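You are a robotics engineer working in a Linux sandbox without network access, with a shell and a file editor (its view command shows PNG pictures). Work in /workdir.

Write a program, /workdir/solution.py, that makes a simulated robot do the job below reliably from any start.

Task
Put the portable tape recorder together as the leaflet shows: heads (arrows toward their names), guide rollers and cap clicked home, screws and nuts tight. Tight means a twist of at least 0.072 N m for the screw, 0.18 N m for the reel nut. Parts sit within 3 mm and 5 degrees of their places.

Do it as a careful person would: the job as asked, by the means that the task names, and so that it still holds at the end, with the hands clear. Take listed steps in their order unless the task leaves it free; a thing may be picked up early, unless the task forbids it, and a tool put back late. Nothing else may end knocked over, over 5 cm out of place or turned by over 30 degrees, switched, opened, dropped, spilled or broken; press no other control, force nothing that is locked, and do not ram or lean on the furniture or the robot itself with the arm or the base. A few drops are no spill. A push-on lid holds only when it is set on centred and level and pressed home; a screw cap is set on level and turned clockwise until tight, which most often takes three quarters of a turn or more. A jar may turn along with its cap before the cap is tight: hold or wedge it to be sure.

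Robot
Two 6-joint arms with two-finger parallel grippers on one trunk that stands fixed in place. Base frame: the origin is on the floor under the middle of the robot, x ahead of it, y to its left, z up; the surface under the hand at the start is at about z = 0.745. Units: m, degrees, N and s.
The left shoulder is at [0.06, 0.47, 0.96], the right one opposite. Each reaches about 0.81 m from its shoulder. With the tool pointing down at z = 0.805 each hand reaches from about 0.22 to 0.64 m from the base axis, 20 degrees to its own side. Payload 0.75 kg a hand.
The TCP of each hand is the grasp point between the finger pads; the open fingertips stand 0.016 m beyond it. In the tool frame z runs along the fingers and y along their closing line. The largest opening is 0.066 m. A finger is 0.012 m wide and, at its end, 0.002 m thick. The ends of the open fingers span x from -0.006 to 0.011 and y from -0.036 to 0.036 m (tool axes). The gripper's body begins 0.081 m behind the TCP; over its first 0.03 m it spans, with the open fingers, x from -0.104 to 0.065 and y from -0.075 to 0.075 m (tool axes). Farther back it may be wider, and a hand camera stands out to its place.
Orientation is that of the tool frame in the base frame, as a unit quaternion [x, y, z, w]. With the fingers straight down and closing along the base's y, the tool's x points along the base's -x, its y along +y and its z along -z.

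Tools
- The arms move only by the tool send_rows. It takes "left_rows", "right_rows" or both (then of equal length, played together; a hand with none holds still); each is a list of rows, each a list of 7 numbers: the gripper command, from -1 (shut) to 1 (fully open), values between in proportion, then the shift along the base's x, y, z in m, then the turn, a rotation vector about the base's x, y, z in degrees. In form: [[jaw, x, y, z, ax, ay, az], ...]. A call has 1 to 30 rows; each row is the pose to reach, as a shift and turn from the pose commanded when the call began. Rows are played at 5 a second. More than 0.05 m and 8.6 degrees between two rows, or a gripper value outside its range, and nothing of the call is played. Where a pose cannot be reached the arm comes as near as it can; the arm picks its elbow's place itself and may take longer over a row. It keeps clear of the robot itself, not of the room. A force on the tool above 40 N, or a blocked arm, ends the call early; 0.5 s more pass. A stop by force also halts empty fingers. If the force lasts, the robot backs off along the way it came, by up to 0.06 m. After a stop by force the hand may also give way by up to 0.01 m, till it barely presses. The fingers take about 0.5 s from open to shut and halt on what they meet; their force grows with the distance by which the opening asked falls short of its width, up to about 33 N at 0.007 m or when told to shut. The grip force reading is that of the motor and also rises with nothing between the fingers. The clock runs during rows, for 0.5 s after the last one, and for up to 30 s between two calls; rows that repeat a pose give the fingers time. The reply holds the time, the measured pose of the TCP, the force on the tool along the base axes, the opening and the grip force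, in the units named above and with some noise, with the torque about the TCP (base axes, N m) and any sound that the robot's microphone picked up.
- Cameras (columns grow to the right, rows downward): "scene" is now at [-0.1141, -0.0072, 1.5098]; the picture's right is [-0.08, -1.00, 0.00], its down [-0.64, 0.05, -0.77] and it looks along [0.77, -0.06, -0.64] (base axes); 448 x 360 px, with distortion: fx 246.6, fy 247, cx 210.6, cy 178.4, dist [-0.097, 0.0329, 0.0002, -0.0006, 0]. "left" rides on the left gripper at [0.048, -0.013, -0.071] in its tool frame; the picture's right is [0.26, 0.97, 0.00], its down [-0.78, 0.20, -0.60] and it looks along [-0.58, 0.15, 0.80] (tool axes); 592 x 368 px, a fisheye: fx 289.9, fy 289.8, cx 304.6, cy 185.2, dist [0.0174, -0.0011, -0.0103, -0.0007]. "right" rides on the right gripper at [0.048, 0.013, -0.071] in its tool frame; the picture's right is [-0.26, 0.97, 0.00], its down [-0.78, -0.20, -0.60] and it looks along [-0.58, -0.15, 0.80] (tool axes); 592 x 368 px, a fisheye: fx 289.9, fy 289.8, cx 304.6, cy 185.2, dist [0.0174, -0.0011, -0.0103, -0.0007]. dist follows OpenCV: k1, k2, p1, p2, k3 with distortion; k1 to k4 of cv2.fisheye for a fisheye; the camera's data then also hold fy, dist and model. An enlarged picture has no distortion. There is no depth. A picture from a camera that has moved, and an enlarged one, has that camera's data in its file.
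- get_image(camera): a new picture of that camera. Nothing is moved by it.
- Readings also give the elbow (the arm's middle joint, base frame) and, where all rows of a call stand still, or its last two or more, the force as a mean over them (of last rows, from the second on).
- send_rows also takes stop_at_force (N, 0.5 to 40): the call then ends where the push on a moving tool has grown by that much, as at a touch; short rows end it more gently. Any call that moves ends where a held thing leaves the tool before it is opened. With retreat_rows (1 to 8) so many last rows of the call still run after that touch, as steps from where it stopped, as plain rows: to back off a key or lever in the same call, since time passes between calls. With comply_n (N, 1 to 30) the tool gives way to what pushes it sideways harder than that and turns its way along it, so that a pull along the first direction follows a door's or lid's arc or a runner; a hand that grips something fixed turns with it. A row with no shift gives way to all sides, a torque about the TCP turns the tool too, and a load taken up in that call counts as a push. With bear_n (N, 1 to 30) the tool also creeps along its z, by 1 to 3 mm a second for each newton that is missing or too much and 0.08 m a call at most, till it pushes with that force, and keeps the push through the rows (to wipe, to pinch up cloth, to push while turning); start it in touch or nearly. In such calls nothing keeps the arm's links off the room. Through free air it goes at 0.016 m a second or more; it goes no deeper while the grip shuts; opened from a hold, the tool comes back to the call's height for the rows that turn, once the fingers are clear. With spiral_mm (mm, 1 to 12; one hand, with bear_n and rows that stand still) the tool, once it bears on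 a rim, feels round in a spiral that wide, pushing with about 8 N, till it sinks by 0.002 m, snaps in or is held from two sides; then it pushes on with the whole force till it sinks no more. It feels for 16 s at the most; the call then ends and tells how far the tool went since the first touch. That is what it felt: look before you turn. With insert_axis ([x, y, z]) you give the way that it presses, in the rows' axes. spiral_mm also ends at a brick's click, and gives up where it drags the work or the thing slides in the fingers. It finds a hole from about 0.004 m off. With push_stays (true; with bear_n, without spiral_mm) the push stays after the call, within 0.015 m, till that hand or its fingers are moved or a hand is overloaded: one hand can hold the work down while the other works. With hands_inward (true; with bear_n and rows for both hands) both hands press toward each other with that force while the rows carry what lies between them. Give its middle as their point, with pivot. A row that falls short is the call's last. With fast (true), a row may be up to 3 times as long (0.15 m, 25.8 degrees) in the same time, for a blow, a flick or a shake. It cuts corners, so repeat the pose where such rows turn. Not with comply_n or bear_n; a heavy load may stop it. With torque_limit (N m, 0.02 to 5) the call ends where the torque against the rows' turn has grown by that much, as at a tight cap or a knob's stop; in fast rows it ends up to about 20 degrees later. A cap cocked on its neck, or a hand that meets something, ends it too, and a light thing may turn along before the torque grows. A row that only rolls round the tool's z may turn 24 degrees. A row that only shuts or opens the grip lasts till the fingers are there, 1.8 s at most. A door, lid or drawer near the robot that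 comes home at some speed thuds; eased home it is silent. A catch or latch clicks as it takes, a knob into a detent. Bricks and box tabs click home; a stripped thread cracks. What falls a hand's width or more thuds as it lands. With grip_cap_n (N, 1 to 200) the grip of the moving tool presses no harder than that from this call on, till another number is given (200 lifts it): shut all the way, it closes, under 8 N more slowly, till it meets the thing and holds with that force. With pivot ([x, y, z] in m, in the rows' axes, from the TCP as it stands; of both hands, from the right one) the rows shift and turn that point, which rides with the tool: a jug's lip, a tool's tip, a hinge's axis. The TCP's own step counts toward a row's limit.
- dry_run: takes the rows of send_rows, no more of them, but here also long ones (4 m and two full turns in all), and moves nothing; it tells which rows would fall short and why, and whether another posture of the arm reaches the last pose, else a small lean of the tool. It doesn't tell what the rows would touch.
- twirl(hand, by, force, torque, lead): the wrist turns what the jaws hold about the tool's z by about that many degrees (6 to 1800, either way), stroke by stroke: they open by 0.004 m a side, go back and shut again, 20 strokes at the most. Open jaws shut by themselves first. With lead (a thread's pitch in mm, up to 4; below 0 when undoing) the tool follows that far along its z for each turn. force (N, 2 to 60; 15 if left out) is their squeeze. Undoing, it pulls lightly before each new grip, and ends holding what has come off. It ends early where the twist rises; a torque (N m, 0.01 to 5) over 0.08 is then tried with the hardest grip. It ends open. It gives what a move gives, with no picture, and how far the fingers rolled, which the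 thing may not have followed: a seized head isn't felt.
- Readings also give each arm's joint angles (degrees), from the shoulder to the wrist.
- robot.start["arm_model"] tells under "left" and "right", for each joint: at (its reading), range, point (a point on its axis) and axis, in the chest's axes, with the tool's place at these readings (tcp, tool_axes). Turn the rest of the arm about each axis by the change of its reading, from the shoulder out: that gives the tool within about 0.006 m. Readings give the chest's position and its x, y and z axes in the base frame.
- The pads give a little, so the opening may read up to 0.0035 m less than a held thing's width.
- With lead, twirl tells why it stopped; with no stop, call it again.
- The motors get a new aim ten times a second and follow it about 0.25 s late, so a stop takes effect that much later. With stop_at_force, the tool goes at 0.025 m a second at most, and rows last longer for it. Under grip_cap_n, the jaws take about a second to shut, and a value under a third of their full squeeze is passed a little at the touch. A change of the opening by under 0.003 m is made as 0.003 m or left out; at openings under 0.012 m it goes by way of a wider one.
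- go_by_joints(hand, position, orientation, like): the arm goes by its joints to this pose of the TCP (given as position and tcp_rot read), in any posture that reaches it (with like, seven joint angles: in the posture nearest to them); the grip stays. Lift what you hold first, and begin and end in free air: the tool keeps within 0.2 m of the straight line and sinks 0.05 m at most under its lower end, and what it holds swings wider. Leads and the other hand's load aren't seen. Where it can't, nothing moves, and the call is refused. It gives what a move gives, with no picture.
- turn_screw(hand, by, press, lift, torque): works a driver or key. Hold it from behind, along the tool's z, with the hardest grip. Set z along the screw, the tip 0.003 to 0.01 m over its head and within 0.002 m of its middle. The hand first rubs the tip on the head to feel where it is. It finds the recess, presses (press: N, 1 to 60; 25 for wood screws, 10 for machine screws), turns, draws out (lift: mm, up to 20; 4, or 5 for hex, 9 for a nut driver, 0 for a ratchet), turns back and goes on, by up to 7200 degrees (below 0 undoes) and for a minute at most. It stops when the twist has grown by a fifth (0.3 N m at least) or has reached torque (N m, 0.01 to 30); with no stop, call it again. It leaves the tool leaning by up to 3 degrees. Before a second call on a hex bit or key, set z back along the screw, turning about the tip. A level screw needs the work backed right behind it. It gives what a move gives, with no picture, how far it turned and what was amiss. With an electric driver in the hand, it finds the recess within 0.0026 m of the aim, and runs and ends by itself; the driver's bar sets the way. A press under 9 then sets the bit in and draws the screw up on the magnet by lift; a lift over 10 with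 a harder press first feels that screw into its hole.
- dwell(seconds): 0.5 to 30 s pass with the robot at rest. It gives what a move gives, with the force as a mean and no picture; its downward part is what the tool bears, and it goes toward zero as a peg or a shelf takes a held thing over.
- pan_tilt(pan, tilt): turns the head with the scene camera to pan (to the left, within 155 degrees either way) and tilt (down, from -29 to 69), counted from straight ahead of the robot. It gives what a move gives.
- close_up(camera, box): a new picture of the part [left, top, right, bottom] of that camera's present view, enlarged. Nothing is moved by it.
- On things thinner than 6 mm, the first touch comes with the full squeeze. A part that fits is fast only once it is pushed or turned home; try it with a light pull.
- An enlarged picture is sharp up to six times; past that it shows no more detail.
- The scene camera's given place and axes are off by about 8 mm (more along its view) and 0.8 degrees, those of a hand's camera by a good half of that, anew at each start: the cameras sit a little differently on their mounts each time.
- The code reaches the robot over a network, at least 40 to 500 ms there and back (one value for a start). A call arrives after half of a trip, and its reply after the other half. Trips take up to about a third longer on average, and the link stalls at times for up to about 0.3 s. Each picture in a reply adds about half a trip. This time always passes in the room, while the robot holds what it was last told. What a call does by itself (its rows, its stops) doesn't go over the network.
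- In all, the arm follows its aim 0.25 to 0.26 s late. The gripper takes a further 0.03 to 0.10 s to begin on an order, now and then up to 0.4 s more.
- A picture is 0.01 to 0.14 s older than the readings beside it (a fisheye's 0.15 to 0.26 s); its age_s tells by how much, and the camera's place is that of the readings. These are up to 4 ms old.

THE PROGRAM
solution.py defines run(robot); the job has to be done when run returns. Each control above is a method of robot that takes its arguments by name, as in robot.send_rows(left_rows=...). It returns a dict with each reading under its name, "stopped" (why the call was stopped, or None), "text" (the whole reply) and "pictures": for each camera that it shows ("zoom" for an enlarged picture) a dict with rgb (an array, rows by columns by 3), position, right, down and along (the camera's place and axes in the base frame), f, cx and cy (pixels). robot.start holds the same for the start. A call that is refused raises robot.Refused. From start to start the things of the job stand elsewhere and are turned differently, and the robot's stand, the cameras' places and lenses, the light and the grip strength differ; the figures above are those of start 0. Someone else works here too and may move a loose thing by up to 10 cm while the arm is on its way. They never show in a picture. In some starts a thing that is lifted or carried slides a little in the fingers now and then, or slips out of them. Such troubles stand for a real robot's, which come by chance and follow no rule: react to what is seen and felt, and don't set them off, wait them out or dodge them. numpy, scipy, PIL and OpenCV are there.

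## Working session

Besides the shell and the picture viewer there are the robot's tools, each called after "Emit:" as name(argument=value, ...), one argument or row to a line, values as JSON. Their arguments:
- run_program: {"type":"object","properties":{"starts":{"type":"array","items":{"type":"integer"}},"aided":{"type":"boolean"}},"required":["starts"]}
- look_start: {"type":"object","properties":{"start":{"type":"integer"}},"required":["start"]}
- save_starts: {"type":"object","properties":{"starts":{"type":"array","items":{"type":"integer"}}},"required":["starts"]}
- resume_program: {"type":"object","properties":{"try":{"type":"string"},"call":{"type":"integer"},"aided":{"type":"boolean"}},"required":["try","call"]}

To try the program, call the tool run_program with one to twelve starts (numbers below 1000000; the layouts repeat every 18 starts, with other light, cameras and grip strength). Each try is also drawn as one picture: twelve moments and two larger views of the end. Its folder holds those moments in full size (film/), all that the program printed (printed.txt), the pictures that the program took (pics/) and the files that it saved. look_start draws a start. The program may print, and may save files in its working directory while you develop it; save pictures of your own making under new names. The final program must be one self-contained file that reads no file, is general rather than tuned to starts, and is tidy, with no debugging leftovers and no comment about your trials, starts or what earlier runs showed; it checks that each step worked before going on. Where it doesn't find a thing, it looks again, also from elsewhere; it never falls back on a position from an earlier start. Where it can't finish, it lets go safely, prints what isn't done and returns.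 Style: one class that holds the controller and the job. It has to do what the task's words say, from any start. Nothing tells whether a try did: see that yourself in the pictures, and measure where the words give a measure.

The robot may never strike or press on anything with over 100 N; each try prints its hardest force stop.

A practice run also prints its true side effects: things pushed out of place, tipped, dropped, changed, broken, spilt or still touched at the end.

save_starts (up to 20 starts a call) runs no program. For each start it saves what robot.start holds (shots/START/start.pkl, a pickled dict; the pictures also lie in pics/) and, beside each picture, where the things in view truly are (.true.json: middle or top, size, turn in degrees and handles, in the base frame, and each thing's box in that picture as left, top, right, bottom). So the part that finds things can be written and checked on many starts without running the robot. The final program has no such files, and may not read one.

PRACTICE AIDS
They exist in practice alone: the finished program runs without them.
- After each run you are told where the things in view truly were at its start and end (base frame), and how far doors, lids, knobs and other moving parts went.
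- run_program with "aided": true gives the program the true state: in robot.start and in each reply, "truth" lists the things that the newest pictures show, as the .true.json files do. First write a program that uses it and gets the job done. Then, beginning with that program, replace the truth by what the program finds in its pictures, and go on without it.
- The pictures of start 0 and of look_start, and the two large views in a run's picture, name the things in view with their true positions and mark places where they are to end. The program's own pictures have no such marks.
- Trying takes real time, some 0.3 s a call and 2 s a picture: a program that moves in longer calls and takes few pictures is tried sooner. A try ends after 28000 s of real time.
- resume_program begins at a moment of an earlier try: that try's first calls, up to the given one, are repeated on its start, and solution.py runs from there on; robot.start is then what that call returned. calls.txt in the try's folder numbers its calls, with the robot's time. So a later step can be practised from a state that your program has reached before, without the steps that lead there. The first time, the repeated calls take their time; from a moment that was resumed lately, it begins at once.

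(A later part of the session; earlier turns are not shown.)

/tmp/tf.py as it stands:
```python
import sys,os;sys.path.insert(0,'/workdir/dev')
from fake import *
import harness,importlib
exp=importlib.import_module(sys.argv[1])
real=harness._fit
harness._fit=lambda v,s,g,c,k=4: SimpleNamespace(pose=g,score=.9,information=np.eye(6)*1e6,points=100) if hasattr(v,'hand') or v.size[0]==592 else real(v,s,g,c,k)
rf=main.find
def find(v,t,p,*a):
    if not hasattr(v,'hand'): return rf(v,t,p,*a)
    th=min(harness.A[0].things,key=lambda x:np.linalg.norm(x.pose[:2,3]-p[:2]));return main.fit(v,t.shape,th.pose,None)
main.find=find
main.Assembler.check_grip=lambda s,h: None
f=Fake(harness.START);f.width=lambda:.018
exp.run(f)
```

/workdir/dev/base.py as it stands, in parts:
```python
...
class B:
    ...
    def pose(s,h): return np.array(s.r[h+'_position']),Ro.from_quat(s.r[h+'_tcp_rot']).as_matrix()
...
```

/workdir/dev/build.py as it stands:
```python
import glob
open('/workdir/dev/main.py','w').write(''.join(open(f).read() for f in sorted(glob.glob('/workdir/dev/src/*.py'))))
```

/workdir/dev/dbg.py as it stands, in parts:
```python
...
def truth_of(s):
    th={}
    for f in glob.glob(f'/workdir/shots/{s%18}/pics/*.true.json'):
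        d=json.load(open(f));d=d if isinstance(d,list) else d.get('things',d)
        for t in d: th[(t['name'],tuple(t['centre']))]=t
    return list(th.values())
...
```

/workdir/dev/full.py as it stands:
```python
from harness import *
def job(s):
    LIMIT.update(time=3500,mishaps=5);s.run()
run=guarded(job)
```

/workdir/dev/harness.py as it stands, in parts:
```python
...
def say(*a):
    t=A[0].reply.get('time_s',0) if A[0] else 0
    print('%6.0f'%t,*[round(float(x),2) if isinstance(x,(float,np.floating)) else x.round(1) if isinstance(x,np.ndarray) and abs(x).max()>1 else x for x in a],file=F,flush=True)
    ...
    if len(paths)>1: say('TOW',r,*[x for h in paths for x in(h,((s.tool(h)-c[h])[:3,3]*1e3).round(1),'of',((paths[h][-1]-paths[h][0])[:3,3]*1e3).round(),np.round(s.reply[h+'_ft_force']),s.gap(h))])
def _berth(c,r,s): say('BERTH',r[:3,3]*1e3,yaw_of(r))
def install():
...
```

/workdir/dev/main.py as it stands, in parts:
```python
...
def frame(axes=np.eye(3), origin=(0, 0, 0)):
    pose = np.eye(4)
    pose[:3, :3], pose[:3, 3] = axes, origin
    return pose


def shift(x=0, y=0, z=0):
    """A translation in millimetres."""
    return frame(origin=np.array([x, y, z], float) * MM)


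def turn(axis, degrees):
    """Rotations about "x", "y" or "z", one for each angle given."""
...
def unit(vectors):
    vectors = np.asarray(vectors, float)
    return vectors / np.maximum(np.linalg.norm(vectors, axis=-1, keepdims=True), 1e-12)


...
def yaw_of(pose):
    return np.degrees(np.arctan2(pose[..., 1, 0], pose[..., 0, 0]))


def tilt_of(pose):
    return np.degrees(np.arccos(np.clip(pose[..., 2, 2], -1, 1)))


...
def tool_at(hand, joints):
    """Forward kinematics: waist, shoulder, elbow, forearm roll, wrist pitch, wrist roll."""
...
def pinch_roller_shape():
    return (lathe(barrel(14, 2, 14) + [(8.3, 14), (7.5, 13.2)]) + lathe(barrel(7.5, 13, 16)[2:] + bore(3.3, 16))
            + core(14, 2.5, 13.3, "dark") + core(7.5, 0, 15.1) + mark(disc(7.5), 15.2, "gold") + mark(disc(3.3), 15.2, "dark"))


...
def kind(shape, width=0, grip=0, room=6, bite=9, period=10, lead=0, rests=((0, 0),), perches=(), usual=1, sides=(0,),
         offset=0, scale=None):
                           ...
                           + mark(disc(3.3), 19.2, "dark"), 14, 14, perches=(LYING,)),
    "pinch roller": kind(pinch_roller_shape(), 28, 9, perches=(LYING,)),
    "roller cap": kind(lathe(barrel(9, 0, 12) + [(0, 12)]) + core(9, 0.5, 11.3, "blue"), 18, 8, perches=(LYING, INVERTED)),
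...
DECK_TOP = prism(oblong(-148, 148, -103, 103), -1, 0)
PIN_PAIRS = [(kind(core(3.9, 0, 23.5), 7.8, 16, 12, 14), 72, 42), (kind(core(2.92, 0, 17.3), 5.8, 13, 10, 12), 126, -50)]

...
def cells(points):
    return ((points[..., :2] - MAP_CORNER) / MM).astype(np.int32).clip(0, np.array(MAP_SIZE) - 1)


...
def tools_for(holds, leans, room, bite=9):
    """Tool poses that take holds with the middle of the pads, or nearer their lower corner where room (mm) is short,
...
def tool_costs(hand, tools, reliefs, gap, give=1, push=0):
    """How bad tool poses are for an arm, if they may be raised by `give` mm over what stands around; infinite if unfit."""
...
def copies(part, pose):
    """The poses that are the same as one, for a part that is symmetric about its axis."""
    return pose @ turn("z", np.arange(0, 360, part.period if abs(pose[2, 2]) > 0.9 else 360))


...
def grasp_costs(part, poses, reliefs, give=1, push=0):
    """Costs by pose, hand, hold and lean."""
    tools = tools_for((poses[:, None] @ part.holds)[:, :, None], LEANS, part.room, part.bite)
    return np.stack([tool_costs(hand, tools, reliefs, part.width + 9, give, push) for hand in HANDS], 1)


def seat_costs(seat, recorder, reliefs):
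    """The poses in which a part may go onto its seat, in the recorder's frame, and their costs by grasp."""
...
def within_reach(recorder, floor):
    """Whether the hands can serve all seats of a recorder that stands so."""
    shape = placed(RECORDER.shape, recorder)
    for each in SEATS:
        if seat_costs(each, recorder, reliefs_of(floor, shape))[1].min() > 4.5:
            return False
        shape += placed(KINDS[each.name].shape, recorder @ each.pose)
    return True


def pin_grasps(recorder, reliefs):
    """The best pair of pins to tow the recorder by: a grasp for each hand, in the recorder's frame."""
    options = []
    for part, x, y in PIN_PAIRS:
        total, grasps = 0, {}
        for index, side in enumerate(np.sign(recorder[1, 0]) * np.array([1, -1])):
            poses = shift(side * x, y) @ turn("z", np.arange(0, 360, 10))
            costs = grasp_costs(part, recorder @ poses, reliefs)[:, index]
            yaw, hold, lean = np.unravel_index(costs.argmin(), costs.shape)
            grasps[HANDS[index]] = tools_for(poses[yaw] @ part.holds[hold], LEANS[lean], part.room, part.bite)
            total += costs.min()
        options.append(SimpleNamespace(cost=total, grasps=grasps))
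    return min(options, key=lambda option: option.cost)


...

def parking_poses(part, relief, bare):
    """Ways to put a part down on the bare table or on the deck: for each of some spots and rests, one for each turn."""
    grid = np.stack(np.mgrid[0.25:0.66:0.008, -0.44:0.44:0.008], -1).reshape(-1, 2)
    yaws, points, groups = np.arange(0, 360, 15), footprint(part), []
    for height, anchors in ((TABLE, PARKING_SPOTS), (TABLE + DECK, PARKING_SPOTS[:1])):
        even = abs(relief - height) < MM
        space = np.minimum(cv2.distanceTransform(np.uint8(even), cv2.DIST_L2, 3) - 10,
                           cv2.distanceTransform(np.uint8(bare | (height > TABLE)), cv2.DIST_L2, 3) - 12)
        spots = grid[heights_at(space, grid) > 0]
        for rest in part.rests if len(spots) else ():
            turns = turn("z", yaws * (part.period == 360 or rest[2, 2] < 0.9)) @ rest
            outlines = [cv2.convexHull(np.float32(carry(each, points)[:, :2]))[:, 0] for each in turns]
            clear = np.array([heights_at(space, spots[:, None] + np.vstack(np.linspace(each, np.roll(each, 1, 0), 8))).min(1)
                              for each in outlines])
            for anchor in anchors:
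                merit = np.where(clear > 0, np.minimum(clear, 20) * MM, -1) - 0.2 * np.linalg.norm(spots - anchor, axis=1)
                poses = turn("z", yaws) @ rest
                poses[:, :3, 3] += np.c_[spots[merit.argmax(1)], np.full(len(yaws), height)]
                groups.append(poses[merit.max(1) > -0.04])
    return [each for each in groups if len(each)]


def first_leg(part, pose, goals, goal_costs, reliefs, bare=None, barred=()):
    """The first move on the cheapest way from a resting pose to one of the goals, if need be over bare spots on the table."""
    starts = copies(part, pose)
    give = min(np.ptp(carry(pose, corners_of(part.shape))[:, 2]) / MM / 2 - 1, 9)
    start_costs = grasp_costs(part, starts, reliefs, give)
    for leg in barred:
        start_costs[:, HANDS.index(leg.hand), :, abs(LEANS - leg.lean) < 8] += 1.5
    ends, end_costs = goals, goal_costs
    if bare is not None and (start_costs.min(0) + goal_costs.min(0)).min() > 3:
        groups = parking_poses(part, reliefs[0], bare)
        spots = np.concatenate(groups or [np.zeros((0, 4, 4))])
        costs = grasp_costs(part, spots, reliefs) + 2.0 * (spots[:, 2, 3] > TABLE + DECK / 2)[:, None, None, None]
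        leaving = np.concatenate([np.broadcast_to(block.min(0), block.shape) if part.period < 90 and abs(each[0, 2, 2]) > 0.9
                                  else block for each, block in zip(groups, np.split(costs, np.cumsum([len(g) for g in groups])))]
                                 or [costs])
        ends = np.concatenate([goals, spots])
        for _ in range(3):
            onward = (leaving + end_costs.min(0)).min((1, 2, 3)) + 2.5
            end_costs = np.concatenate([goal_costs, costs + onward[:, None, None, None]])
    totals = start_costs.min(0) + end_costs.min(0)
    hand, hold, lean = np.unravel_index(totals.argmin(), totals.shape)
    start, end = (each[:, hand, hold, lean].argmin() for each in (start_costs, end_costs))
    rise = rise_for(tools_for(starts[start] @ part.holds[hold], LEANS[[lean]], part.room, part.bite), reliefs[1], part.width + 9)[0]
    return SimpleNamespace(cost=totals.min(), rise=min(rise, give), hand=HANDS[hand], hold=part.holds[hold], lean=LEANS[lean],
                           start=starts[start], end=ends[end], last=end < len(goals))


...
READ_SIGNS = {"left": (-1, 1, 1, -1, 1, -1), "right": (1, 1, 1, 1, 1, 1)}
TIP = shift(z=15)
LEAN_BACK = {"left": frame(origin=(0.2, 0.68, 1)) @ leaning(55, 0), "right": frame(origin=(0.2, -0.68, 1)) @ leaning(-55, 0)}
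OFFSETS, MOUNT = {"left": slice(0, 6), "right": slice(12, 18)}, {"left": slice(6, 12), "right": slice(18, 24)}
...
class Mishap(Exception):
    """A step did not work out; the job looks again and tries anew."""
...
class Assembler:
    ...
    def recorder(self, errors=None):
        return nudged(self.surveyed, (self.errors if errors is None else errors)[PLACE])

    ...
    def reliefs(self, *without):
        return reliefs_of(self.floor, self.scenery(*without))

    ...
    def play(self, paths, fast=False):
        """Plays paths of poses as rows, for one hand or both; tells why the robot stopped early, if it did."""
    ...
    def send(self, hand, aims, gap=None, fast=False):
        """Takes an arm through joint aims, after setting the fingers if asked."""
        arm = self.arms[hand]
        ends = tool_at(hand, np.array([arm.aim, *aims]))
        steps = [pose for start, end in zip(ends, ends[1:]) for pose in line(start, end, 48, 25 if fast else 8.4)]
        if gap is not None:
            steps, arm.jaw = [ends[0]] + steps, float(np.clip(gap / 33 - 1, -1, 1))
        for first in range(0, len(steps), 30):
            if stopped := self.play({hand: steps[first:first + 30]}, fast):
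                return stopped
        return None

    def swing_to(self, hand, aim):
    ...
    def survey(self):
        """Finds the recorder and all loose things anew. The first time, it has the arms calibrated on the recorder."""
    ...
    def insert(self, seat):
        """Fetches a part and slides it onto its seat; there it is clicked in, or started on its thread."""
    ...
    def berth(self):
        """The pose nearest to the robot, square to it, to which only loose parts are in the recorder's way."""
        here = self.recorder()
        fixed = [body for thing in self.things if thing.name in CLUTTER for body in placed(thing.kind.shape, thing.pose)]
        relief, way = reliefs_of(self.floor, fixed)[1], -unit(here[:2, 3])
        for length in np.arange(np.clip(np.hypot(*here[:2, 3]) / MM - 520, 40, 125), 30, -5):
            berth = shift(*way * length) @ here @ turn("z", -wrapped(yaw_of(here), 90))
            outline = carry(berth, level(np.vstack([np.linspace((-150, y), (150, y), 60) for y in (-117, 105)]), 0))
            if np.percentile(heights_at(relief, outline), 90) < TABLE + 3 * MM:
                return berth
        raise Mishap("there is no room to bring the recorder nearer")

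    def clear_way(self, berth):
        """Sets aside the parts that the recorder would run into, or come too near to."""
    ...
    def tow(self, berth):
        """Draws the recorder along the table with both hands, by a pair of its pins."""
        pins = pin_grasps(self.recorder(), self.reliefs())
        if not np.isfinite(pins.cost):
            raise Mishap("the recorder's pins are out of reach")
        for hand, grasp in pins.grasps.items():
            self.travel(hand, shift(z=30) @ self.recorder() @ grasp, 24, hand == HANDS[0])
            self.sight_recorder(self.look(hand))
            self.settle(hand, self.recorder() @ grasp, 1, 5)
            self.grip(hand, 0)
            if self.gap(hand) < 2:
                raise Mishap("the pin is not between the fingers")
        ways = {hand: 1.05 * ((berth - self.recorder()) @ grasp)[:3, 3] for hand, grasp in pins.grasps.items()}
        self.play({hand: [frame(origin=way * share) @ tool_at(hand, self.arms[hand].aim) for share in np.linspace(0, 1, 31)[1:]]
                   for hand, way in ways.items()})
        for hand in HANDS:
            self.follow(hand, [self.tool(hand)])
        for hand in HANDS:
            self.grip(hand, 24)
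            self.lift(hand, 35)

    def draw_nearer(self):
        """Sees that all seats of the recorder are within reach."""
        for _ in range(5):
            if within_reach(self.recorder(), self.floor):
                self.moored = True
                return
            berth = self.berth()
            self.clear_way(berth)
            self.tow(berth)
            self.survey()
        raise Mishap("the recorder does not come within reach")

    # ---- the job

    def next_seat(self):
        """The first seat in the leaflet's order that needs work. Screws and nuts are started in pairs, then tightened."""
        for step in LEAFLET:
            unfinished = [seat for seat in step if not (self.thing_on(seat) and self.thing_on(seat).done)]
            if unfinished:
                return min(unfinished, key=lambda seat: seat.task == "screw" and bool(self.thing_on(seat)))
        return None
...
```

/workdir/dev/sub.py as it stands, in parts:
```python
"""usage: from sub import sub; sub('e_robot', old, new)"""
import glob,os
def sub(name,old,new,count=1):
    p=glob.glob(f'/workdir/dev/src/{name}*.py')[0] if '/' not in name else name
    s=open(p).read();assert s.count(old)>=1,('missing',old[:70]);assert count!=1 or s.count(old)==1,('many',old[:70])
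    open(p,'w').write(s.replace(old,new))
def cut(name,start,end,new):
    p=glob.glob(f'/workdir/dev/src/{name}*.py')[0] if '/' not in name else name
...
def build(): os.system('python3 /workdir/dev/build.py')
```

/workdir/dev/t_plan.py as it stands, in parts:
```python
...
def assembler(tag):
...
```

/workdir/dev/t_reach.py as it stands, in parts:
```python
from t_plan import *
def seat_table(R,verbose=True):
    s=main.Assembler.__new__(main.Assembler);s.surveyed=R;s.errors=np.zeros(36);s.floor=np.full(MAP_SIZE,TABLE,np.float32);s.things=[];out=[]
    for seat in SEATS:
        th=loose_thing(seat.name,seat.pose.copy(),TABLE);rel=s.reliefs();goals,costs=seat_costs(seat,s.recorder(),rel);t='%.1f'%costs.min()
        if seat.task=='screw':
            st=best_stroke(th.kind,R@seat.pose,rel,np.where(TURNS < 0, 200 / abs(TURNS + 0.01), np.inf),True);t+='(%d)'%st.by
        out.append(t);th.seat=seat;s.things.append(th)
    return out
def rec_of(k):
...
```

```bash
cd /workdir/dev; python3 - <<'E'
from sub import *
cut('d_plan','''    for part, x, y in PIN_PAIRS:''','''        options.append(SimpleNamespace(cost=total''','''    for x, y, height in PIN_PAIRS:
        total, grasps = 0, {}
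        for hand, side in zip(HANDS, np.sign(recorder[1, 0]) * np.array([1, -1])):
            holds = shift(side * x, y, height) @ turn("z", np.arange(0, 360, 10))
            tools = tools_for(holds[:, None], LEANS, height - 4, 14).reshape(-1, 4, 4)
            costs = tool_costs(hand, recorder @ tools, reliefs, 24)
            grasps[hand], total = tools[costs.argmin()], total + costs.min()
''')
cut('b_shapes','PIN_PAIRS = ','\n\n\ndef seat','PIN_PAIRS = [(72, 42, 16), (126, -50, 13)]')
sub('b_shapes','kind(pinch_roller_shape(), 28, 9, perches','kind(pinch_roller_shape(), 28, 11, 4, perches')
build()
E
cat > /tmp/t5.py <<'E'
import sys;sys.path.insert(0,'/workdir/dev')
from t_reach import *
for x,y,a in ((539,-55,80),(529,-55,80),(522,-53,90),(510,-50,85),(500,-50,90),(500,-50,80),(480,-50,80)):
  R=frame(origin=(x/1e3,y/1e3,TABLE+DECK))@turn('z',a)
  print(x,y,a,*seat_table(R))
E
python3 /tmp/t5.py; python3 t_tow.py; ls /tmp/hv | head -50 | tr '\n' ' '; grep -h 'BERTH\|SURVEY\|TOW' ../runs/028_start{22,40,58,10,28,46}/log.txt | cut -c1-150
```

```text
539 -55 80 0.5 0.9 2.9 0.7 0.1(-100) 1.4(-60) 1.8 4.3 1.6 0.0 0.5 0.0 0.1 0.0 0.1 0.0(-240) 0.2(-90)
529 -55 80 0.4 0.7 2.1 0.6 0.1(-120) 1.3(-80) 1.6 3.0 1.3 0.0 0.4 0.0 0.1 0.0 0.1 0.0(-240) 0.2(-110)
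522 -53 90 0.6 0.6 1.0 1.2 0.1(-110) 1.1(-70) 1.2 1.5 0.7 0.0 0.2 0.0 0.1 0.0 0.0 0.0(-240) 0.1(-110)
510 -50 85 0.4 0.7 1.5 0.6 0.1(-120) 0.9(-70) 1.2 1.2 0.7 0.0 0.2 0.0 0.1 0.0 0.0 0.0(-240) 0.1(-110)
500 -50 90 0.4 0.5 0.8 0.7 0.1(-110) 0.8(-70) 1.1 0.8 0.4 0.0 0.1 0.0 0.0 0.0 0.0 0.0(-240) 0.1(-120)
500 -50 80 0.3 0.5 1.1 0.3 0.0(-130) 0.8(-70) 1.2 1.8 0.7 0.0 0.2 0.0 0.1 0.0 0.0 0.0(-240) 0.1(-110)
480 -50 80 0.3 0.3 0.7 0.2 0.0(-150) 0.6(-90) 1.1 1.7 0.5 0.0 0.1 0.0 0.0 0.0 0.0 0.0(-230) 0.0(-120)
[('block', array([394.,  36., 745.]), 90), ('screwdriver', array([ 372., -206.,  761.]), 88)]
False 0.19478973099999997
[522. -53. 814.] 90.0 True 2.4271203299999997
take head cover right 0.02978396023649895 [ 466. -272.  745.] 0.0
take roller cap right 0.0 [354.   0. 744.] 0.0
take erase head left 0.048329631130268356 [449. 157. 754.] 90.0
3.066627866277684 [(array([0.62, 0.02, 0.83]), np.float64(50.0), np.float64(-0.766044443118978)), (array([ 0.58, -0.12,  0.84]), np.float64(25.0), np.float64(-0.4226182617406995))] 5.3244111400000005
11* 15* 16* 2 2 2 4* 5* 1 0 0 0 0 0 1 0 0
a00.pkl a01.pkl a02.pkl a03.pkl a04.pkl a05.pkl a06.pkl a07.pkl a08.pkl a09.pkl b00.pkl b02.pkl b03.pkl b05.pkl b14.pkl b19.pkl b24.pkl b29.pkl b43.pkl b48.pkl b62.pkl b67.pkl r_a00.pkl r_a01.pkl r_a02.pkl r_a03.pkl r_a04.pkl r_a05.pkl r_a06.pkl r_a07.pkl r_a08.pkl r_a09.pkl r_b00.pkl r_b02.pkl r_b03.pkl r_b05.pkl r_b14.pkl r_b19.pkl r_b24.pkl r_b29.pkl r_b43.pkl r_b48.pkl r_b62.pkl r_b67.pkl     86 SURVEY 19 rec [641.3 -71.3 813.8] 74.55 err [ 0.6 -0.2  0.1 -3.  -2.1  1.5] [-0.8 -0.2  0.3  0.3  0.3  2.6] [-13.3 -10.4  -0.7  -0.1  -0.   -0.
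    86 BERTH [527.1 -58.6 813.8] 90.0
   292 TOW stopped in row 14 (left hand): the held thing left the tool; the commanded pose is now the measured one left [-61.6   4.1   0.8] of [-139. 
   310 SURVEY 18 rec [608.6 -66.  813.8] 76.02 err [ 0.7 -0.1  0.1 -3.2 -2.1  1.7] [-0.9 -0.2  0.2  0.3  0.3  2.6] [-13.2 -11.1  -0.7  -0.1  -0.   -0.
   310 BERTH [526.9 -57.2 813.8] 90.0
   375 TOW stopped in row 29 (left hand): the held thing left the tool; the commanded pose is now the measured one left [-99.9  -5.3   9.3] of [-103. 
   393 SURVEY 18 rec [549.6 -56.3 813.6] 81.83 err [ 0.7 -0.   0.  -3.3 -2.1  1.8] [-0.9 -0.2  0.2  0.4  0.3  2.6] [-12.6 -12.4  -0.7  -0.1  -0.   -0.
    82 SURVEY 19 rec [640.3 -71.4 813.7] 74.59 err [ 0.6 -0.3  0.3 -3.1 -2.2  1.5] [-0.8 -0.2  0.3  0.3  0.4  2.7] [-21.3 -26.6  -0.8  -0.1   0.   -1.
    82 BERTH [526.7 -58.8 813.7] 90.0
   163 SURVEY 19 rec [640.3 -71.4 813.7] 74.59 err [ 0.6 -0.3  0.3 -3.1 -2.2  1.5] [-0.8 -0.2  0.3  0.3  0.4  2.7] [-21.3 -26.6  -0.8  -0.1   0.   -1.
   163 BERTH [526.7 -58.8 813.7] 90.0
   294 TOW stopped in row 13 (left hand): the held thing left the tool; the commanded pose is now the measured one left [-56.8   1.7  -3.4] of [-138. 
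   312 SURVEY 19 rec [616.7 -67.1 813.7] 75.51 err [ 0.6 -0.2  0.2 -3.1 -2.2  1.5] [-0.9 -0.1  0.3  0.3  0.3  2.7] [-21.3 -27.5  -0.7  -0.1   0.   -1.
   312 BERTH [526.9 -57.3 813.7] 90.0
   375 TOW None left [-86.   19.8   0. ] of [-114.    1.   -0.] [ 20. -13.  -1.] 7.6 right [-74.8   8.4  -0.6] of [-76.  -3.  -0.] [15. 13.  1.] 7.8
   393 SURVEY 19 rec [540.6 -52.2 813.7] 79.38 err [ 0.7 -0.1  0.1 -3.2 -2.2  1.5] [-0.9 -0.1  0.2  0.3  0.3  2.7] [-21.1 -29.   -0.7  -0.1   0.   -1.
    80 SURVEY 19 rec [641.5 -71.5 813.8] 74.56 err [ 0.7 -0.2  0.1 -3.1 -2.2  1.5] [-0.8 -0.2  0.2  0.2  0.4  2.7] [-21.6   6.9  -0.7  -0.1  -0.   -1.
    80 BERTH [527.2 -58.7 813.8] 90.0
   265 TOW stopped in row 16 (left hand): the held thing left the tool; the commanded pose is now the measured one left [-63.2   8.6  -2.1] of [-139. 
   282 SURVEY 18 rec [605.4 -66.  813.7] 75.36 err [ 0.7 -0.  -0.  -3.2 -2.2  1.6] [-0.9 -0.2  0.2  0.3  0.3  2.6] [-21.9   5.8  -0.7  -0.1  -0.   -1.
   282 BERTH [526.9 -57.4 813.7] 90.0
   343 TOW None left [-83.6  11.6  -0.6] of [-102.   -0.   -0.] [ 20. -13.  -0.] 7.6 right [-67.6   5.    1.4] of [-65.  -4.   0.] [12. 11. -1.] 7.6
   361 SURVEY 19 rec [533.7 -55.2 813.5] 80.48 err [ 0.7 -0.  -0.  -3.2 -2.2  1.6] [-1.  -0.2  0.2  0.3  0.3  2.6] [-22.    3.8  -0.8  -0.1  -0.   -1.
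    88 SURVEY 19 rec [666.7  97.2 814.4] -94.66 err [ 0.7 -0.  -0.1 -2.2  1.1 -4.5] [-0.1 -0.1  0.2 -0.5  2.  -3.2] [-1.8 16.9 -0.1  0.   0.   0.1] cp
    88 BERTH [543.   79.1 814.4] -90.0
   284 TOW stopped in row 20 (right hand): the held thing left the tool; the commanded pose is now the measured one left [-79.   -7.6  -0.6] of [-137.
   302 SURVEY 19 rec [599.8  91.2 814.6] -89.49 err [ 0.7 -0.  -0.1 -2.3  1.2 -4.4] [-0.1 -0.   0.1 -0.5  1.9 -3.1] [-2.2 17.   0.1  0.   0.   0.1] cp
   302 BERTH [533.9  81.2 814.6] -90.0
   369 TOW None left [-54.8  -9.   -0.3] of [-66. -10.  -0.] [ 19. -10.  -0.] 5.7 right [-52.9 -13.7  -0. ] of [-68. -10.   0.] [19. 16. -1.] 5.7
   386 SURVEY 19 rec [548.1  81.8 814.6] -88.46 err [ 0.8 -0.  -0.1 -2.4  1.2 -4.4] [-0.1 -0.   0.1 -0.5  1.9 -3.1] [-2.7 17.3  0.1  0.   0.   0.2] cp
    74 SURVEY 19 rec [666.7  97.  814.4] -94.68 err [ 0.6 -0.2  0.1 -2.3  1.1 -4.6] [-0.1 -0.1  0.2 -0.4  2.  -3.2] [-26.7  -3.7  -0.1   0.    0.    0
    74 BERTH [543.   79.  814.4] -90.0
   112 SURVEY 19 rec [666.7  97.  814.4] -94.68 err [ 0.6 -0.2  0.1 -2.3  1.1 -4.6] [-0.1 -0.1  0.2 -0.4  2.  -3.2] [-26.7  -3.7  -0.1   0.    0.    0
   112 BERTH [543.   79.  814.4] -90.0
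   228 TOW stopped in row 17 (right hand): the held thing left the tool; the commanded pose is now the measured one left [-65.1   1.9  -3.2] of [-137.
   242 SURVEY 19 rec [622.3  93.5 814.6] -92.59 err [ 0.6 -0.2  0.1 -2.3  1.  -4.5] [-0.1 -0.1  0.2 -0.4  1.9 -3.2] [-26.9  -3.3   0.1  -0.    0.    0
   242 BERTH [529.1  79.5 814.6] -90.0
   330 TOW None left [-91.6 -14.1  -2.5] of [-101.  -17.    0.] [20. -9. -1.] 5.7 right [-83.4 -16.2   0.6] of [-90. -18.  -0.] [16. 14.  0.] 5.7
   346 SURVEY 19 rec [541.6  82.  814.6] -90.96 err [ 0.7 -0.2  0.1 -2.3  1.  -4.5] [-0.1 -0.   0.1 -0.5  1.9 -3.2] [-27.8  -2.9   0.1  -0.    0.    0
    76 SURVEY 19 rec [667.1  97.4 814.1] -94.61 err [ 0.6 -0.  -0.3 -2.1  1.1 -4.7] [-0.1 -0.   0.1 -0.5  2.  -3.3] [ 19.9 -29.8  -0.4   0.1  -0.   -0
    76 BERTH [543.4  79.3 814.1] -90.0
   238 TOW stopped in row 16 (left hand): the held thing left the tool; the commanded pose is now the measured one left [-67.3  -6.8  -3.2] of [-137. 
   253 SURVEY 19 rec [624.9  85.8 813.9] -95.22 err [ 0.6  0.1 -0.4 -2.2  1.1 -4.5] [-0.1 -0.1  0.2 -0.5  1.9 -3.2] [ 20.5 -29.4  -0.6   0.1   0.   -0
   253 BERTH [530.   72.8 813.9] -90.0
   351 TOW stopped in row 24 (left hand): the held thing left the tool; the commanded pose is now the measured one left [-81.1  -6.4  -1.1] of [-109. 
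   367 SURVEY 19 rec [565.8  77.  814. ] -94.18 err [ 0.6  0.1 -0.4 -2.3  1.1 -4.4] [-0.1 -0.1  0.2 -0.6  1.9 -3.2] [ 21.1 -28.4  -0.3   0.1   0.   -0
```

```bash
cd /workdir/dev; python3 - <<'E'
from sub import *
sub('d_plan','[1].min() > 4.5:','[1].min() > 3.5:')
sub('d_plan','"""Whether the hands can serve all seats of a recorder that stands so."""','"""Whether the hands can serve all seats of a recorder that stands so with some ease."""')
sub('f_job','''        """The pose nearest to the robot, square to it, to which only loose parts are in the recorder's way."""''','''        """A pose nearer to the robot and square to it, to which only loose parts are in the recorder's way; None if there is none."""''')
sub('f_job','np.arange(np.clip(np.hypot(*here[:2, 3]) / MM - 520, 40, 125), 30, -5)','np.arange(np.clip(np.hypot(*here[:2, 3]) / MM - 520, 25, 130), 5, -5)')
sub('f_job','''        raise Mishap("there is no room to bring the recorder nearer")
''','''        return None
''')
sub('f_job','''        ways = {hand: 1.05 * ((berth - self.recorder()) @ grasp)[:3, 3] for hand, grasp in pins.grasps.items()}
        self.play({hand: [frame(origin=way * share) @ tool_at(hand, self.arms[hand].aim) for share in np.linspace(0, 1, 31)[1:]]
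                   for hand, way in ways.items()})''','''        ways = {hand: ((berth - self.recorder()) @ grasp)[:3, 3] for hand, grasp in pins.grasps.items()}
        self.play({hand: [frame(origin=share * (way + TOW_LAG * unit(way))) @ tool_at(hand, self.arms[hand].aim)
                          for share in np.linspace(0, 1, 31)[1:]] for hand, way in ways.items()})''')
sub('e_robot','TIP = shift(z=15)\n','TIP, TOW_LAG = shift(z=15), 11 * MM\n')
cut('f_job','''        """Sees that all seats of the recorder are within reach."""''','''    # ---- the job''','''        """Brings the recorder's seats within easy reach, as far as there is room."""
        for _ in range(4):
            berth = None if within_reach(self.recorder(), self.floor) else self.berth()
            if berth is None:
                break
            self.clear_way(berth)
            self.tow(berth)
            self.survey()
        self.moored = True

''')
sub('/workdir/dev/harness.py',"def _berth(c,r,s): say('BERTH',r[:3,3]*1e3,yaw_of(r))","def _berth(c,r,s): say('BERTH',*((None,) if r is None else (r[:3,3]*1e3,yaw_of(r))))")
build()
E
cat > /tmp/t6.py <<'E'
import sys;sys.path.insert(0,'/workdir/dev')
from t_reach import *
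for k in (0,6,12,14,9):
  t=rec_of(k);R=frame(origin=(t['centre'][0],t['centre'][1],TABLE+DECK))@turn('z',t['yaw'])@shift(0,5.5,0)
  print(k,(R[:2,3]*1e3).round(),*seat_table(R))
E
(python3 /tmp/t6.py; timeout 450 python3 t_plan.py 0 2 a00 a01 a02 a03 a05 a06 a07 a08 a09 b14 b29 b48 b67 b24) > /tmp/p0.txt & timeout 500 python3 t_plan.py 1 2 a00 a01 a02 a03 a05 a06 a07 a08 a09 b14 b29 b48 b67 b24 > /tmp/p1.txt; wait; cat /tmp/p0.txt /tmp/p1.txt
```

```text
0 [ 590. -114.] 0.4 0.3 0.2 0.2 0.3(-90) 0.0(-240) 0.8 0.0 0.0 0.3 0.0 2.1 0.1 0.8 0.1 1.7(-60) 0.2(-90)
6 [595. -37.] 0.7 0.7 0.4 0.7 0.3(-100) 0.1(-100) 0.8 0.0 0.0 0.1 0.0 2.1 0.4 0.8 0.3 2.1(-50) 0.6(-70)
12 [583. -30.] 0.5 0.4 0.9 0.5 0.1(-100) 0.1(-110) 0.8 0.0 0.0 0.0 0.0 0.6 0.6 0.4 0.4 0.9(-60) 1.0(-60)
14 [585.  69.] 0.2 0.3 0.5 0.2 0.0(-240) 0.3(-100) 1.0 0.1 0.1 0.0 0.1 0.3 1.6 0.2 0.9 0.4(-80) 2.4(-50)
9 [569. -54.] 0.6 0.4 0.2 0.3 0.2(-100) 0.0(-130) 0.8 0.0 0.0 0.1 0.0 1.0 0.2 0.5 0.2 1.4(-60) 0.4(-80)
a00 0 14s 4* 4* 2 (0.31,40) (0.18,40) 1 1 4* 1 0 0 1 0 3 3* 2 4* 3 3*
a02 2 13s 5* 4* 5* (0.28,40) (0.19,40) 0 4* 4* inf 0 2 0 0 1 0 0 0 1 0
a05 5 12s 7* 2 5* (0.27,39) (0.21,40) 0 2 4* 1 0 0 0 0 0 1 0 0 0 1
a07 7 9s 3 4* 5 (0.28,40) (0.20,40) 1 2 2 1 0 0 0 0 1 0 0 0 1 0
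a09 9 14s 4* 4* 4* (0.30,40) (0.19,40) 1 1 2 1 0 0 0 0 2 1 1 0 2 1
b29 29 14s 6* 6* 5* (0.22,25) (0.25,40) 1 1 1 1 0 1 0 0 1 0 0 0 1 3*
b67 67 14s 2 3 4* (0.27,35) (0.21,40) 3* 2 4* 1 1 0 0 0 1 1 0 0 1 1
a01 1 12s 2 5* 4* (0.33,40) (0.15,30) 1 1 4* 1 0 1 0 0 1 1 0 1 1 4*
a03 3 12s 4* 4* 5* (0.29,40) (0.19,40) 0 2 4 1 0 3* 0 0 1 0 1 0 2 1
a06 6 13s 8* 4* 4* (0.28,40) (0.20,40) 1 2 2 1 0 3* 0 0 3 1 2 1 3 1
a08 8 14s 6* 5* 5 (0.28,40) (0.20,40) 3* 1 1 1 0 1 0 0 1 1 0 1 1 1
b14 14 14s 10* 9* 5* (0.22,24) (0.32,40) 1 1 4* 2 0 1 0 0 1 2 0 2 1 3
b48 48 13s 7* 2 4* (0.30,40) (0.19,40) 1 2 7* 1 0 0 0 0 1 1 1 1 2 2
b24 24 15s 8* 4* 4* (0.28,40) (0.20,40) 1 2 2 1 0 3* 0 0 3 1 2 1 3 1
```

```bash
cd /workdir/dev; cat > /tmp/t7.py <<'E'
import sys;sys.path.insert(0,'/workdir/dev')
from t_plan import *
fr=main.finger_rings
for tag in ('a02','b02'):
  s=assembler(tag);th=next(t for t in s.things if t.name=='capstan sleeve');print(tag,(th.pose[:3,3]*1e3).round(),tilt_of(th.pose),[(t.name,(t.pose[:3,3]*1e3).round()) for t in s.things if np.linalg.norm(t.pose[:3,3]-th.pose[:3,3])<.1])
  rel=s.reliefs(th)
  for shut in (10,0):
    main.finger_rings=lambda g,s,z,margin=0,shutting=0: fr(g,s,z,margin,shut)
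    print(shut,grasp_costs(th.kind,copies(th.kind,th.pose),rel,9).min())
  c=cells(th.pose[:3,3]);print((rel[0][c[0]-30:c[0]+31:6,c[1]-30:c[1]+31:6]*1e3-745).round())
E
python3 /tmp/t7.py; python3 - <<'E'
import sys;sys.path.insert(0,'/workdir/dev')
from dbg import *
print([t for t in truth_of(2) if 'sleeve' in t['name']])
E
```

```text
a02 [ 605. -375.  752.] 89.99807249220646 [('capstan sleeve', array([ 605., -375.,  752.]))]
10 0.2625646124805722
0 0.2625646124805722
[[ 0.  0.  0.  0.  0.  0.  0.  0.  0.  0. 11.]
 [ 0.  0.  0.  0.  0.  0.  0.  0.  0.  0.  0.]
 [ 0.  0.  0.  0.  0.  0.  0.  0.  0.  0.  0.]
 [ 0.  0.  0.  0.  0.  0.  0.  0.  0.  0.  0.]
 [ 0.  0.  0.  0.  0.  0.  0.  0.  0.  0.  0.]
 [ 0.  0.  0.  0.  0.  0.  0.  0.  0.  0.  0.]
 [ 0.  0.  0.  0.  0.  0.  0.  0.  0.  0.  0.]
 [ 0.  0.  0.  0.  0.  0.  0.  0.  0.  0.  0.]
 [ 0.  0.  0.  0.  0.  0.  0.  0.  0.  0.  0.]
 [ 0.  0.  0.  0.  0.  0.  0.  0.  0.  0.  0.]
 [ 0.  0.  0.  0.  0.  0.  0.  0.  0.  0.  0.]]
b02 [ 611. -378.  744.] 0.007686310720300287 [('capstan sleeve', array([ 611., -378.,  744.]))]
10 0.01165890239104396
0 0.01165890239104396
[[0. 0. 0. 0. 0. 0. 0. 0. 0. 0. 0.]
 [0. 0. 0. 0. 0. 0. 0. 0. 0. 0. 0.]
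 [0. 0. 0. 0. 0. 0. 0. 0. 0. 0. 0.]
 [0. 0. 0. 0. 0. 0. 0. 0. 0. 0. 0.]
 [0. 0. 0. 0. 0. 0. 0. 0. 0. 0. 0.]
 [0. 0. 0. 0. 0. 0. 0. 0. 0. 0. 0.]
 [0. 0. 0. 0. 0. 0. 0. 0. 0. 0. 0.]
 [0. 0. 0. 0. 0. 0. 0. 0. 0. 0. 0.]
 [0. 0. 0. 0. 0. 0. 0. 0. 0. 0. 0.]
 [0. 0. 0. 0. 0. 0. 0. 0. 0. 0. 0.]
 [0. 0. 0. 0. 0. 0. 0. 0. 0. 0. 0.]]
[]
```

```bash
cd /workdir/dev; cat > /tmp/t8.py <<'E'
import sys;sys.path.insert(0,'/workdir/dev')
from t_plan import *
s=assembler('a02');rng=np.random.default_rng(0)
for i,k in ((6,0),(7,0),(8,0),(8,1),(9,0),(15,0),(15,1),(4,0)):
    seat=SEATS[i];th=next(t for t in s.things if t.name==seat.name);out=[];t0=time.process_time();p0=th.pose
    rel=s.reliefs(th);goals,costs=seat_costs(seat,s.recorder(),rel)
    for n in range(5):
        th.pose=frame(origin=(*p0[:2,3],TABLE))@turn('z',72*n)@th.kind.perches[k];way=[]
        for leg_n in range(5):
            leg=first_leg(th.kind,th.pose,s.recorder()@goals,costs,rel,s.bare);way.append('%.0f'%leg.cost)
            if leg.last or not np.isfinite(leg.cost): break
            th.pose=leg.end
        out.append('>'.join(way))
    th.pose=p0;print(seat.name,k,(p0[:2,3]*1e3).round(),*out,'%.0fs'%(time.process_time()-t0),flush=True)
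E
python3 /tmp/t8.py; python3 - <<'E'
from sub import *
sub('d_plan','''def parking_poses(part, relief, bare):
    """Ways to put a part down on the bare table or on the deck: for each of some spots and rests, one for each turn."""''','''def parking_poses(part, relief, bare, toppled=False):
    """Ways to put a part down on the bare table or on the deck: for each of some spots and rests, one for each turn.
    A round part that has toppled may be put down on its side."""
    rests = part.rests + [each for each in part.perches if toppled and part.period < 90 and abs(each[2, 2]) < 0.1]''')
sub('d_plan','for rest in part.rests if len(spots) else ():','for rest in rests if len(spots) else ():')
sub('d_plan','groups = parking_poses(part, reliefs[0], bare)','groups = parking_poses(part, reliefs[0], bare, pose[2, 2] < 0.9)')
build()
E
python3 /tmp/t8.py
```

```text
capstan sleeve 0 [ 605. -375.] inf inf 2 inf inf 3s
pinch roller 0 [ 420. -380.] inf 1 1 inf inf 3s
roller cap 0 [438. 252.] 1 1 inf 1 2 1s
roller cap 1 [438. 252.] inf inf inf inf inf 3s
guide roller 0 [ 383. -291.] 2 inf 4 inf 3 3s
reel nut 0 [397. 343.] 2 5>1 6>1 2 5>1 3s
reel nut 1 [397. 343.] inf inf inf inf inf 4s
screw 0 [340. -55.] 10>1 10>1 10>1 10>1 10>1 3s
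capstan sleeve 0 [ 605. -375.] inf 5>2 2 6>2 5>2 6s
pinch roller 0 [ 420. -380.] inf 1 1 4>1 4>1 6s
roller cap 0 [438. 252.] 1 1 4>1 1 2 2s
roller cap 1 [438. 252.] 6>1 6>1 6>1 6>1 6>1 6s
guide roller 0 [ 383. -291.] 2 4>1 4>1 4>1 3 5s
reel nut 0 [397. 343.] 2 4>2 4>2 2 4>2 4s
reel nut 1 [397. 343.] 6>2 6>2 6>2 6>2 6>2 7s
screw 0 [340. -55.] 10>1 10>1 10>1 10>1 10>1 4s
```

```bash
cd /workdir/dev; cat > /tmp/t9.py <<'E'
import sys;sys.path.insert(0,'/workdir/dev')
from t_plan import *
s=assembler('a02')
for i in (6,7):
    seat=SEATS[i];th=next(t for t in s.things if t.name==seat.name);p0=th.pose
    rel=s.reliefs(th);goals,costs=seat_costs(seat,s.recorder(),rel)
    pose=frame(origin=(*p0[:2,3],TABLE))@th.kind.perches[0]
    sc=grasp_costs(th.kind,copies(th.kind,pose),rel,6)[0]
    for h in range(2):
        for k in range(2): print(seat.name,h,k,'start',[(int(l),round(float(c),1)) for l,c in zip(LEANS,sc[h,k]) if np.isfinite(c)][::2])
    g=np.concatenate(parking_poses(th.kind,rel[0],s.bare,True));pc=grasp_costs(th.kind,g,rel);ly=g[:,2,2]<.5
    print(len(g),ly.sum())
    for h in range(2):
        for k in range(2): print('park lying',h,k,[(int(l),round(float(c),1)) for l,c in zip(LEANS,pc[ly].min(0)[h,k]) if np.isfinite(c)][::2])
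E
python3 /tmp/t9.py
```

```text
capstan sleeve 0 0 start []
capstan sleeve 0 1 start []
capstan sleeve 1 0 start []
capstan sleeve 1 1 start []
336 168
park lying 0 0 [(30, 3.0), (40, 0.8), (50, 0.4), (60, 0.2), (70, 0.1), (80, 0.0), (90, 0.0), (100, 0.0), (110, 0.1), (120, 0.3), (130, 0.5), (140, 0.9)]
park lying 0 1 [(-140, 1.2), (-130, 0.4), (-120, 0.2), (-110, 0.1), (-100, 0.0), (-90, 0.0), (-80, 0.0), (-70, 0.1), (-60, 0.2), (-50, 0.4), (-40, 0.7), (-30, 3.0)]
park lying 1 0 [(30, 2.9), (40, 1.4), (50, 0.4), (60, 0.2), (70, 0.1), (80, 0.0), (90, 0.0), (100, 0.0), (110, 0.1), (120, 0.2), (130, 0.4), (140, 0.7)]
park lying 1 1 [(-140, 1.5), (-130, 0.4), (-120, 0.2), (-110, 0.1), (-100, 0.0), (-90, 0.0), (-80, 0.0), (-70, 0.1), (-60, 0.2), (-50, 0.4), (-40, 0.7)]
pinch roller 0 0 start []
pinch roller 0 1 start []
pinch roller 1 0 start []
pinch roller 1 1 start []
336 168
park lying 0 0 [(30, 3.0), (40, 1.6), (50, 0.4), (60, 0.2), (70, 0.1), (80, 0.0), (90, 0.0), (100, 0.0), (110, 0.1), (120, 0.2), (130, 0.4), (140, 0.8)]
park lying 0 1 [(-140, 1.6), (-130, 0.4), (-120, 0.2), (-110, 0.1), (-100, 0.0), (-90, 0.0), (-80, 0.0), (-70, 0.1), (-60, 0.3), (-50, 0.4), (-40, 0.9), (-30, 2.0)]
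park lying 1 0 [(35, 2.5), (45, 0.5), (55, 0.3), (65, 0.1), (75, 0.0), (85, 0.0), (95, 0.0), (105, 0.0), (115, 0.1), (125, 0.3), (135, 0.6)]
park lying 1 1 [(-140, 1.6), (-130, 0.4), (-120, 0.2), (-110, 0.1), (-100, 0.0), (-90, 0.0), (-80, 0.0), (-70, 0.1), (-60, 0.2), (-50, 0.4), (-40, 0.7), (-30, 1.9)]
```

```bash
cd /workdir/dev; (cd /tmp/fake/start3 && timeout 500 python3 /workdir/dev/tf.py full >/dev/null 2>&1; grep 'CRASH\|END\|MISHAP\|Error' log.txt | cut -c1-200 | tail -4) & (cd /tmp/fake/start4 && timeout 500 python3 /workdir/dev/tf.py full >/dev/null 2>&1; grep 'CRASH\|END\|MISHAP\|Error\|TOW\|BERTH' log.txt | cut -c1-200 | tail -12); wait; cat > /workdir/solution.py <<'E'
import sys
sys.path.insert(0,'/workdir/dev')
from full import run
E
df -h /workdir | tail -1
```

```text
  1309 END 17 done; mishaps 0 cpu 86.39 MB 252
   213 BERTH [523.1 -44.9 814.5] 90.0
   368 TOW None left [-144.8    1.4    0. ] of [-140.    1.    0.] [0 0 0] 18.0 right [-108.    -3.6    0. ] of [-104.   -3.   -0.] [0 0 0] 18.0
   378 BERTH [523.1 -44.9 814.5] 90.0
   533 TOW None left [-144.8    1.4    0. ] of [-140.    1.    0.] [0 0 0] 18.0 right [-108.    -3.6    0. ] of [-104.   -3.   -0.] [0 0 0] 18.0
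   543 BERTH [523.1 -44.9 814.5] 90.0
   699 TOW None left [-144.8    1.4    0. ] of [-140.    1.    0.] [0 0 0] 18.0 right [-108.    -3.6    0. ] of [-104.   -3.   -0.] [0 0 0] 18.0
   849 MISHAP erase head: the erase head does not click home
  1050 MISHAP erase head: the erase head does not click home
  1252 MISHAP erase head: the erase head does not click home
  1453 MISHAP erase head: the erase head does not click home
  1654 MISHAP erase head: the erase head does not click home
  1654 END 0 done; mishaps 5 cpu 250.92 MB 323
/dev/vda        252G  4.2G   77G   6% /
```

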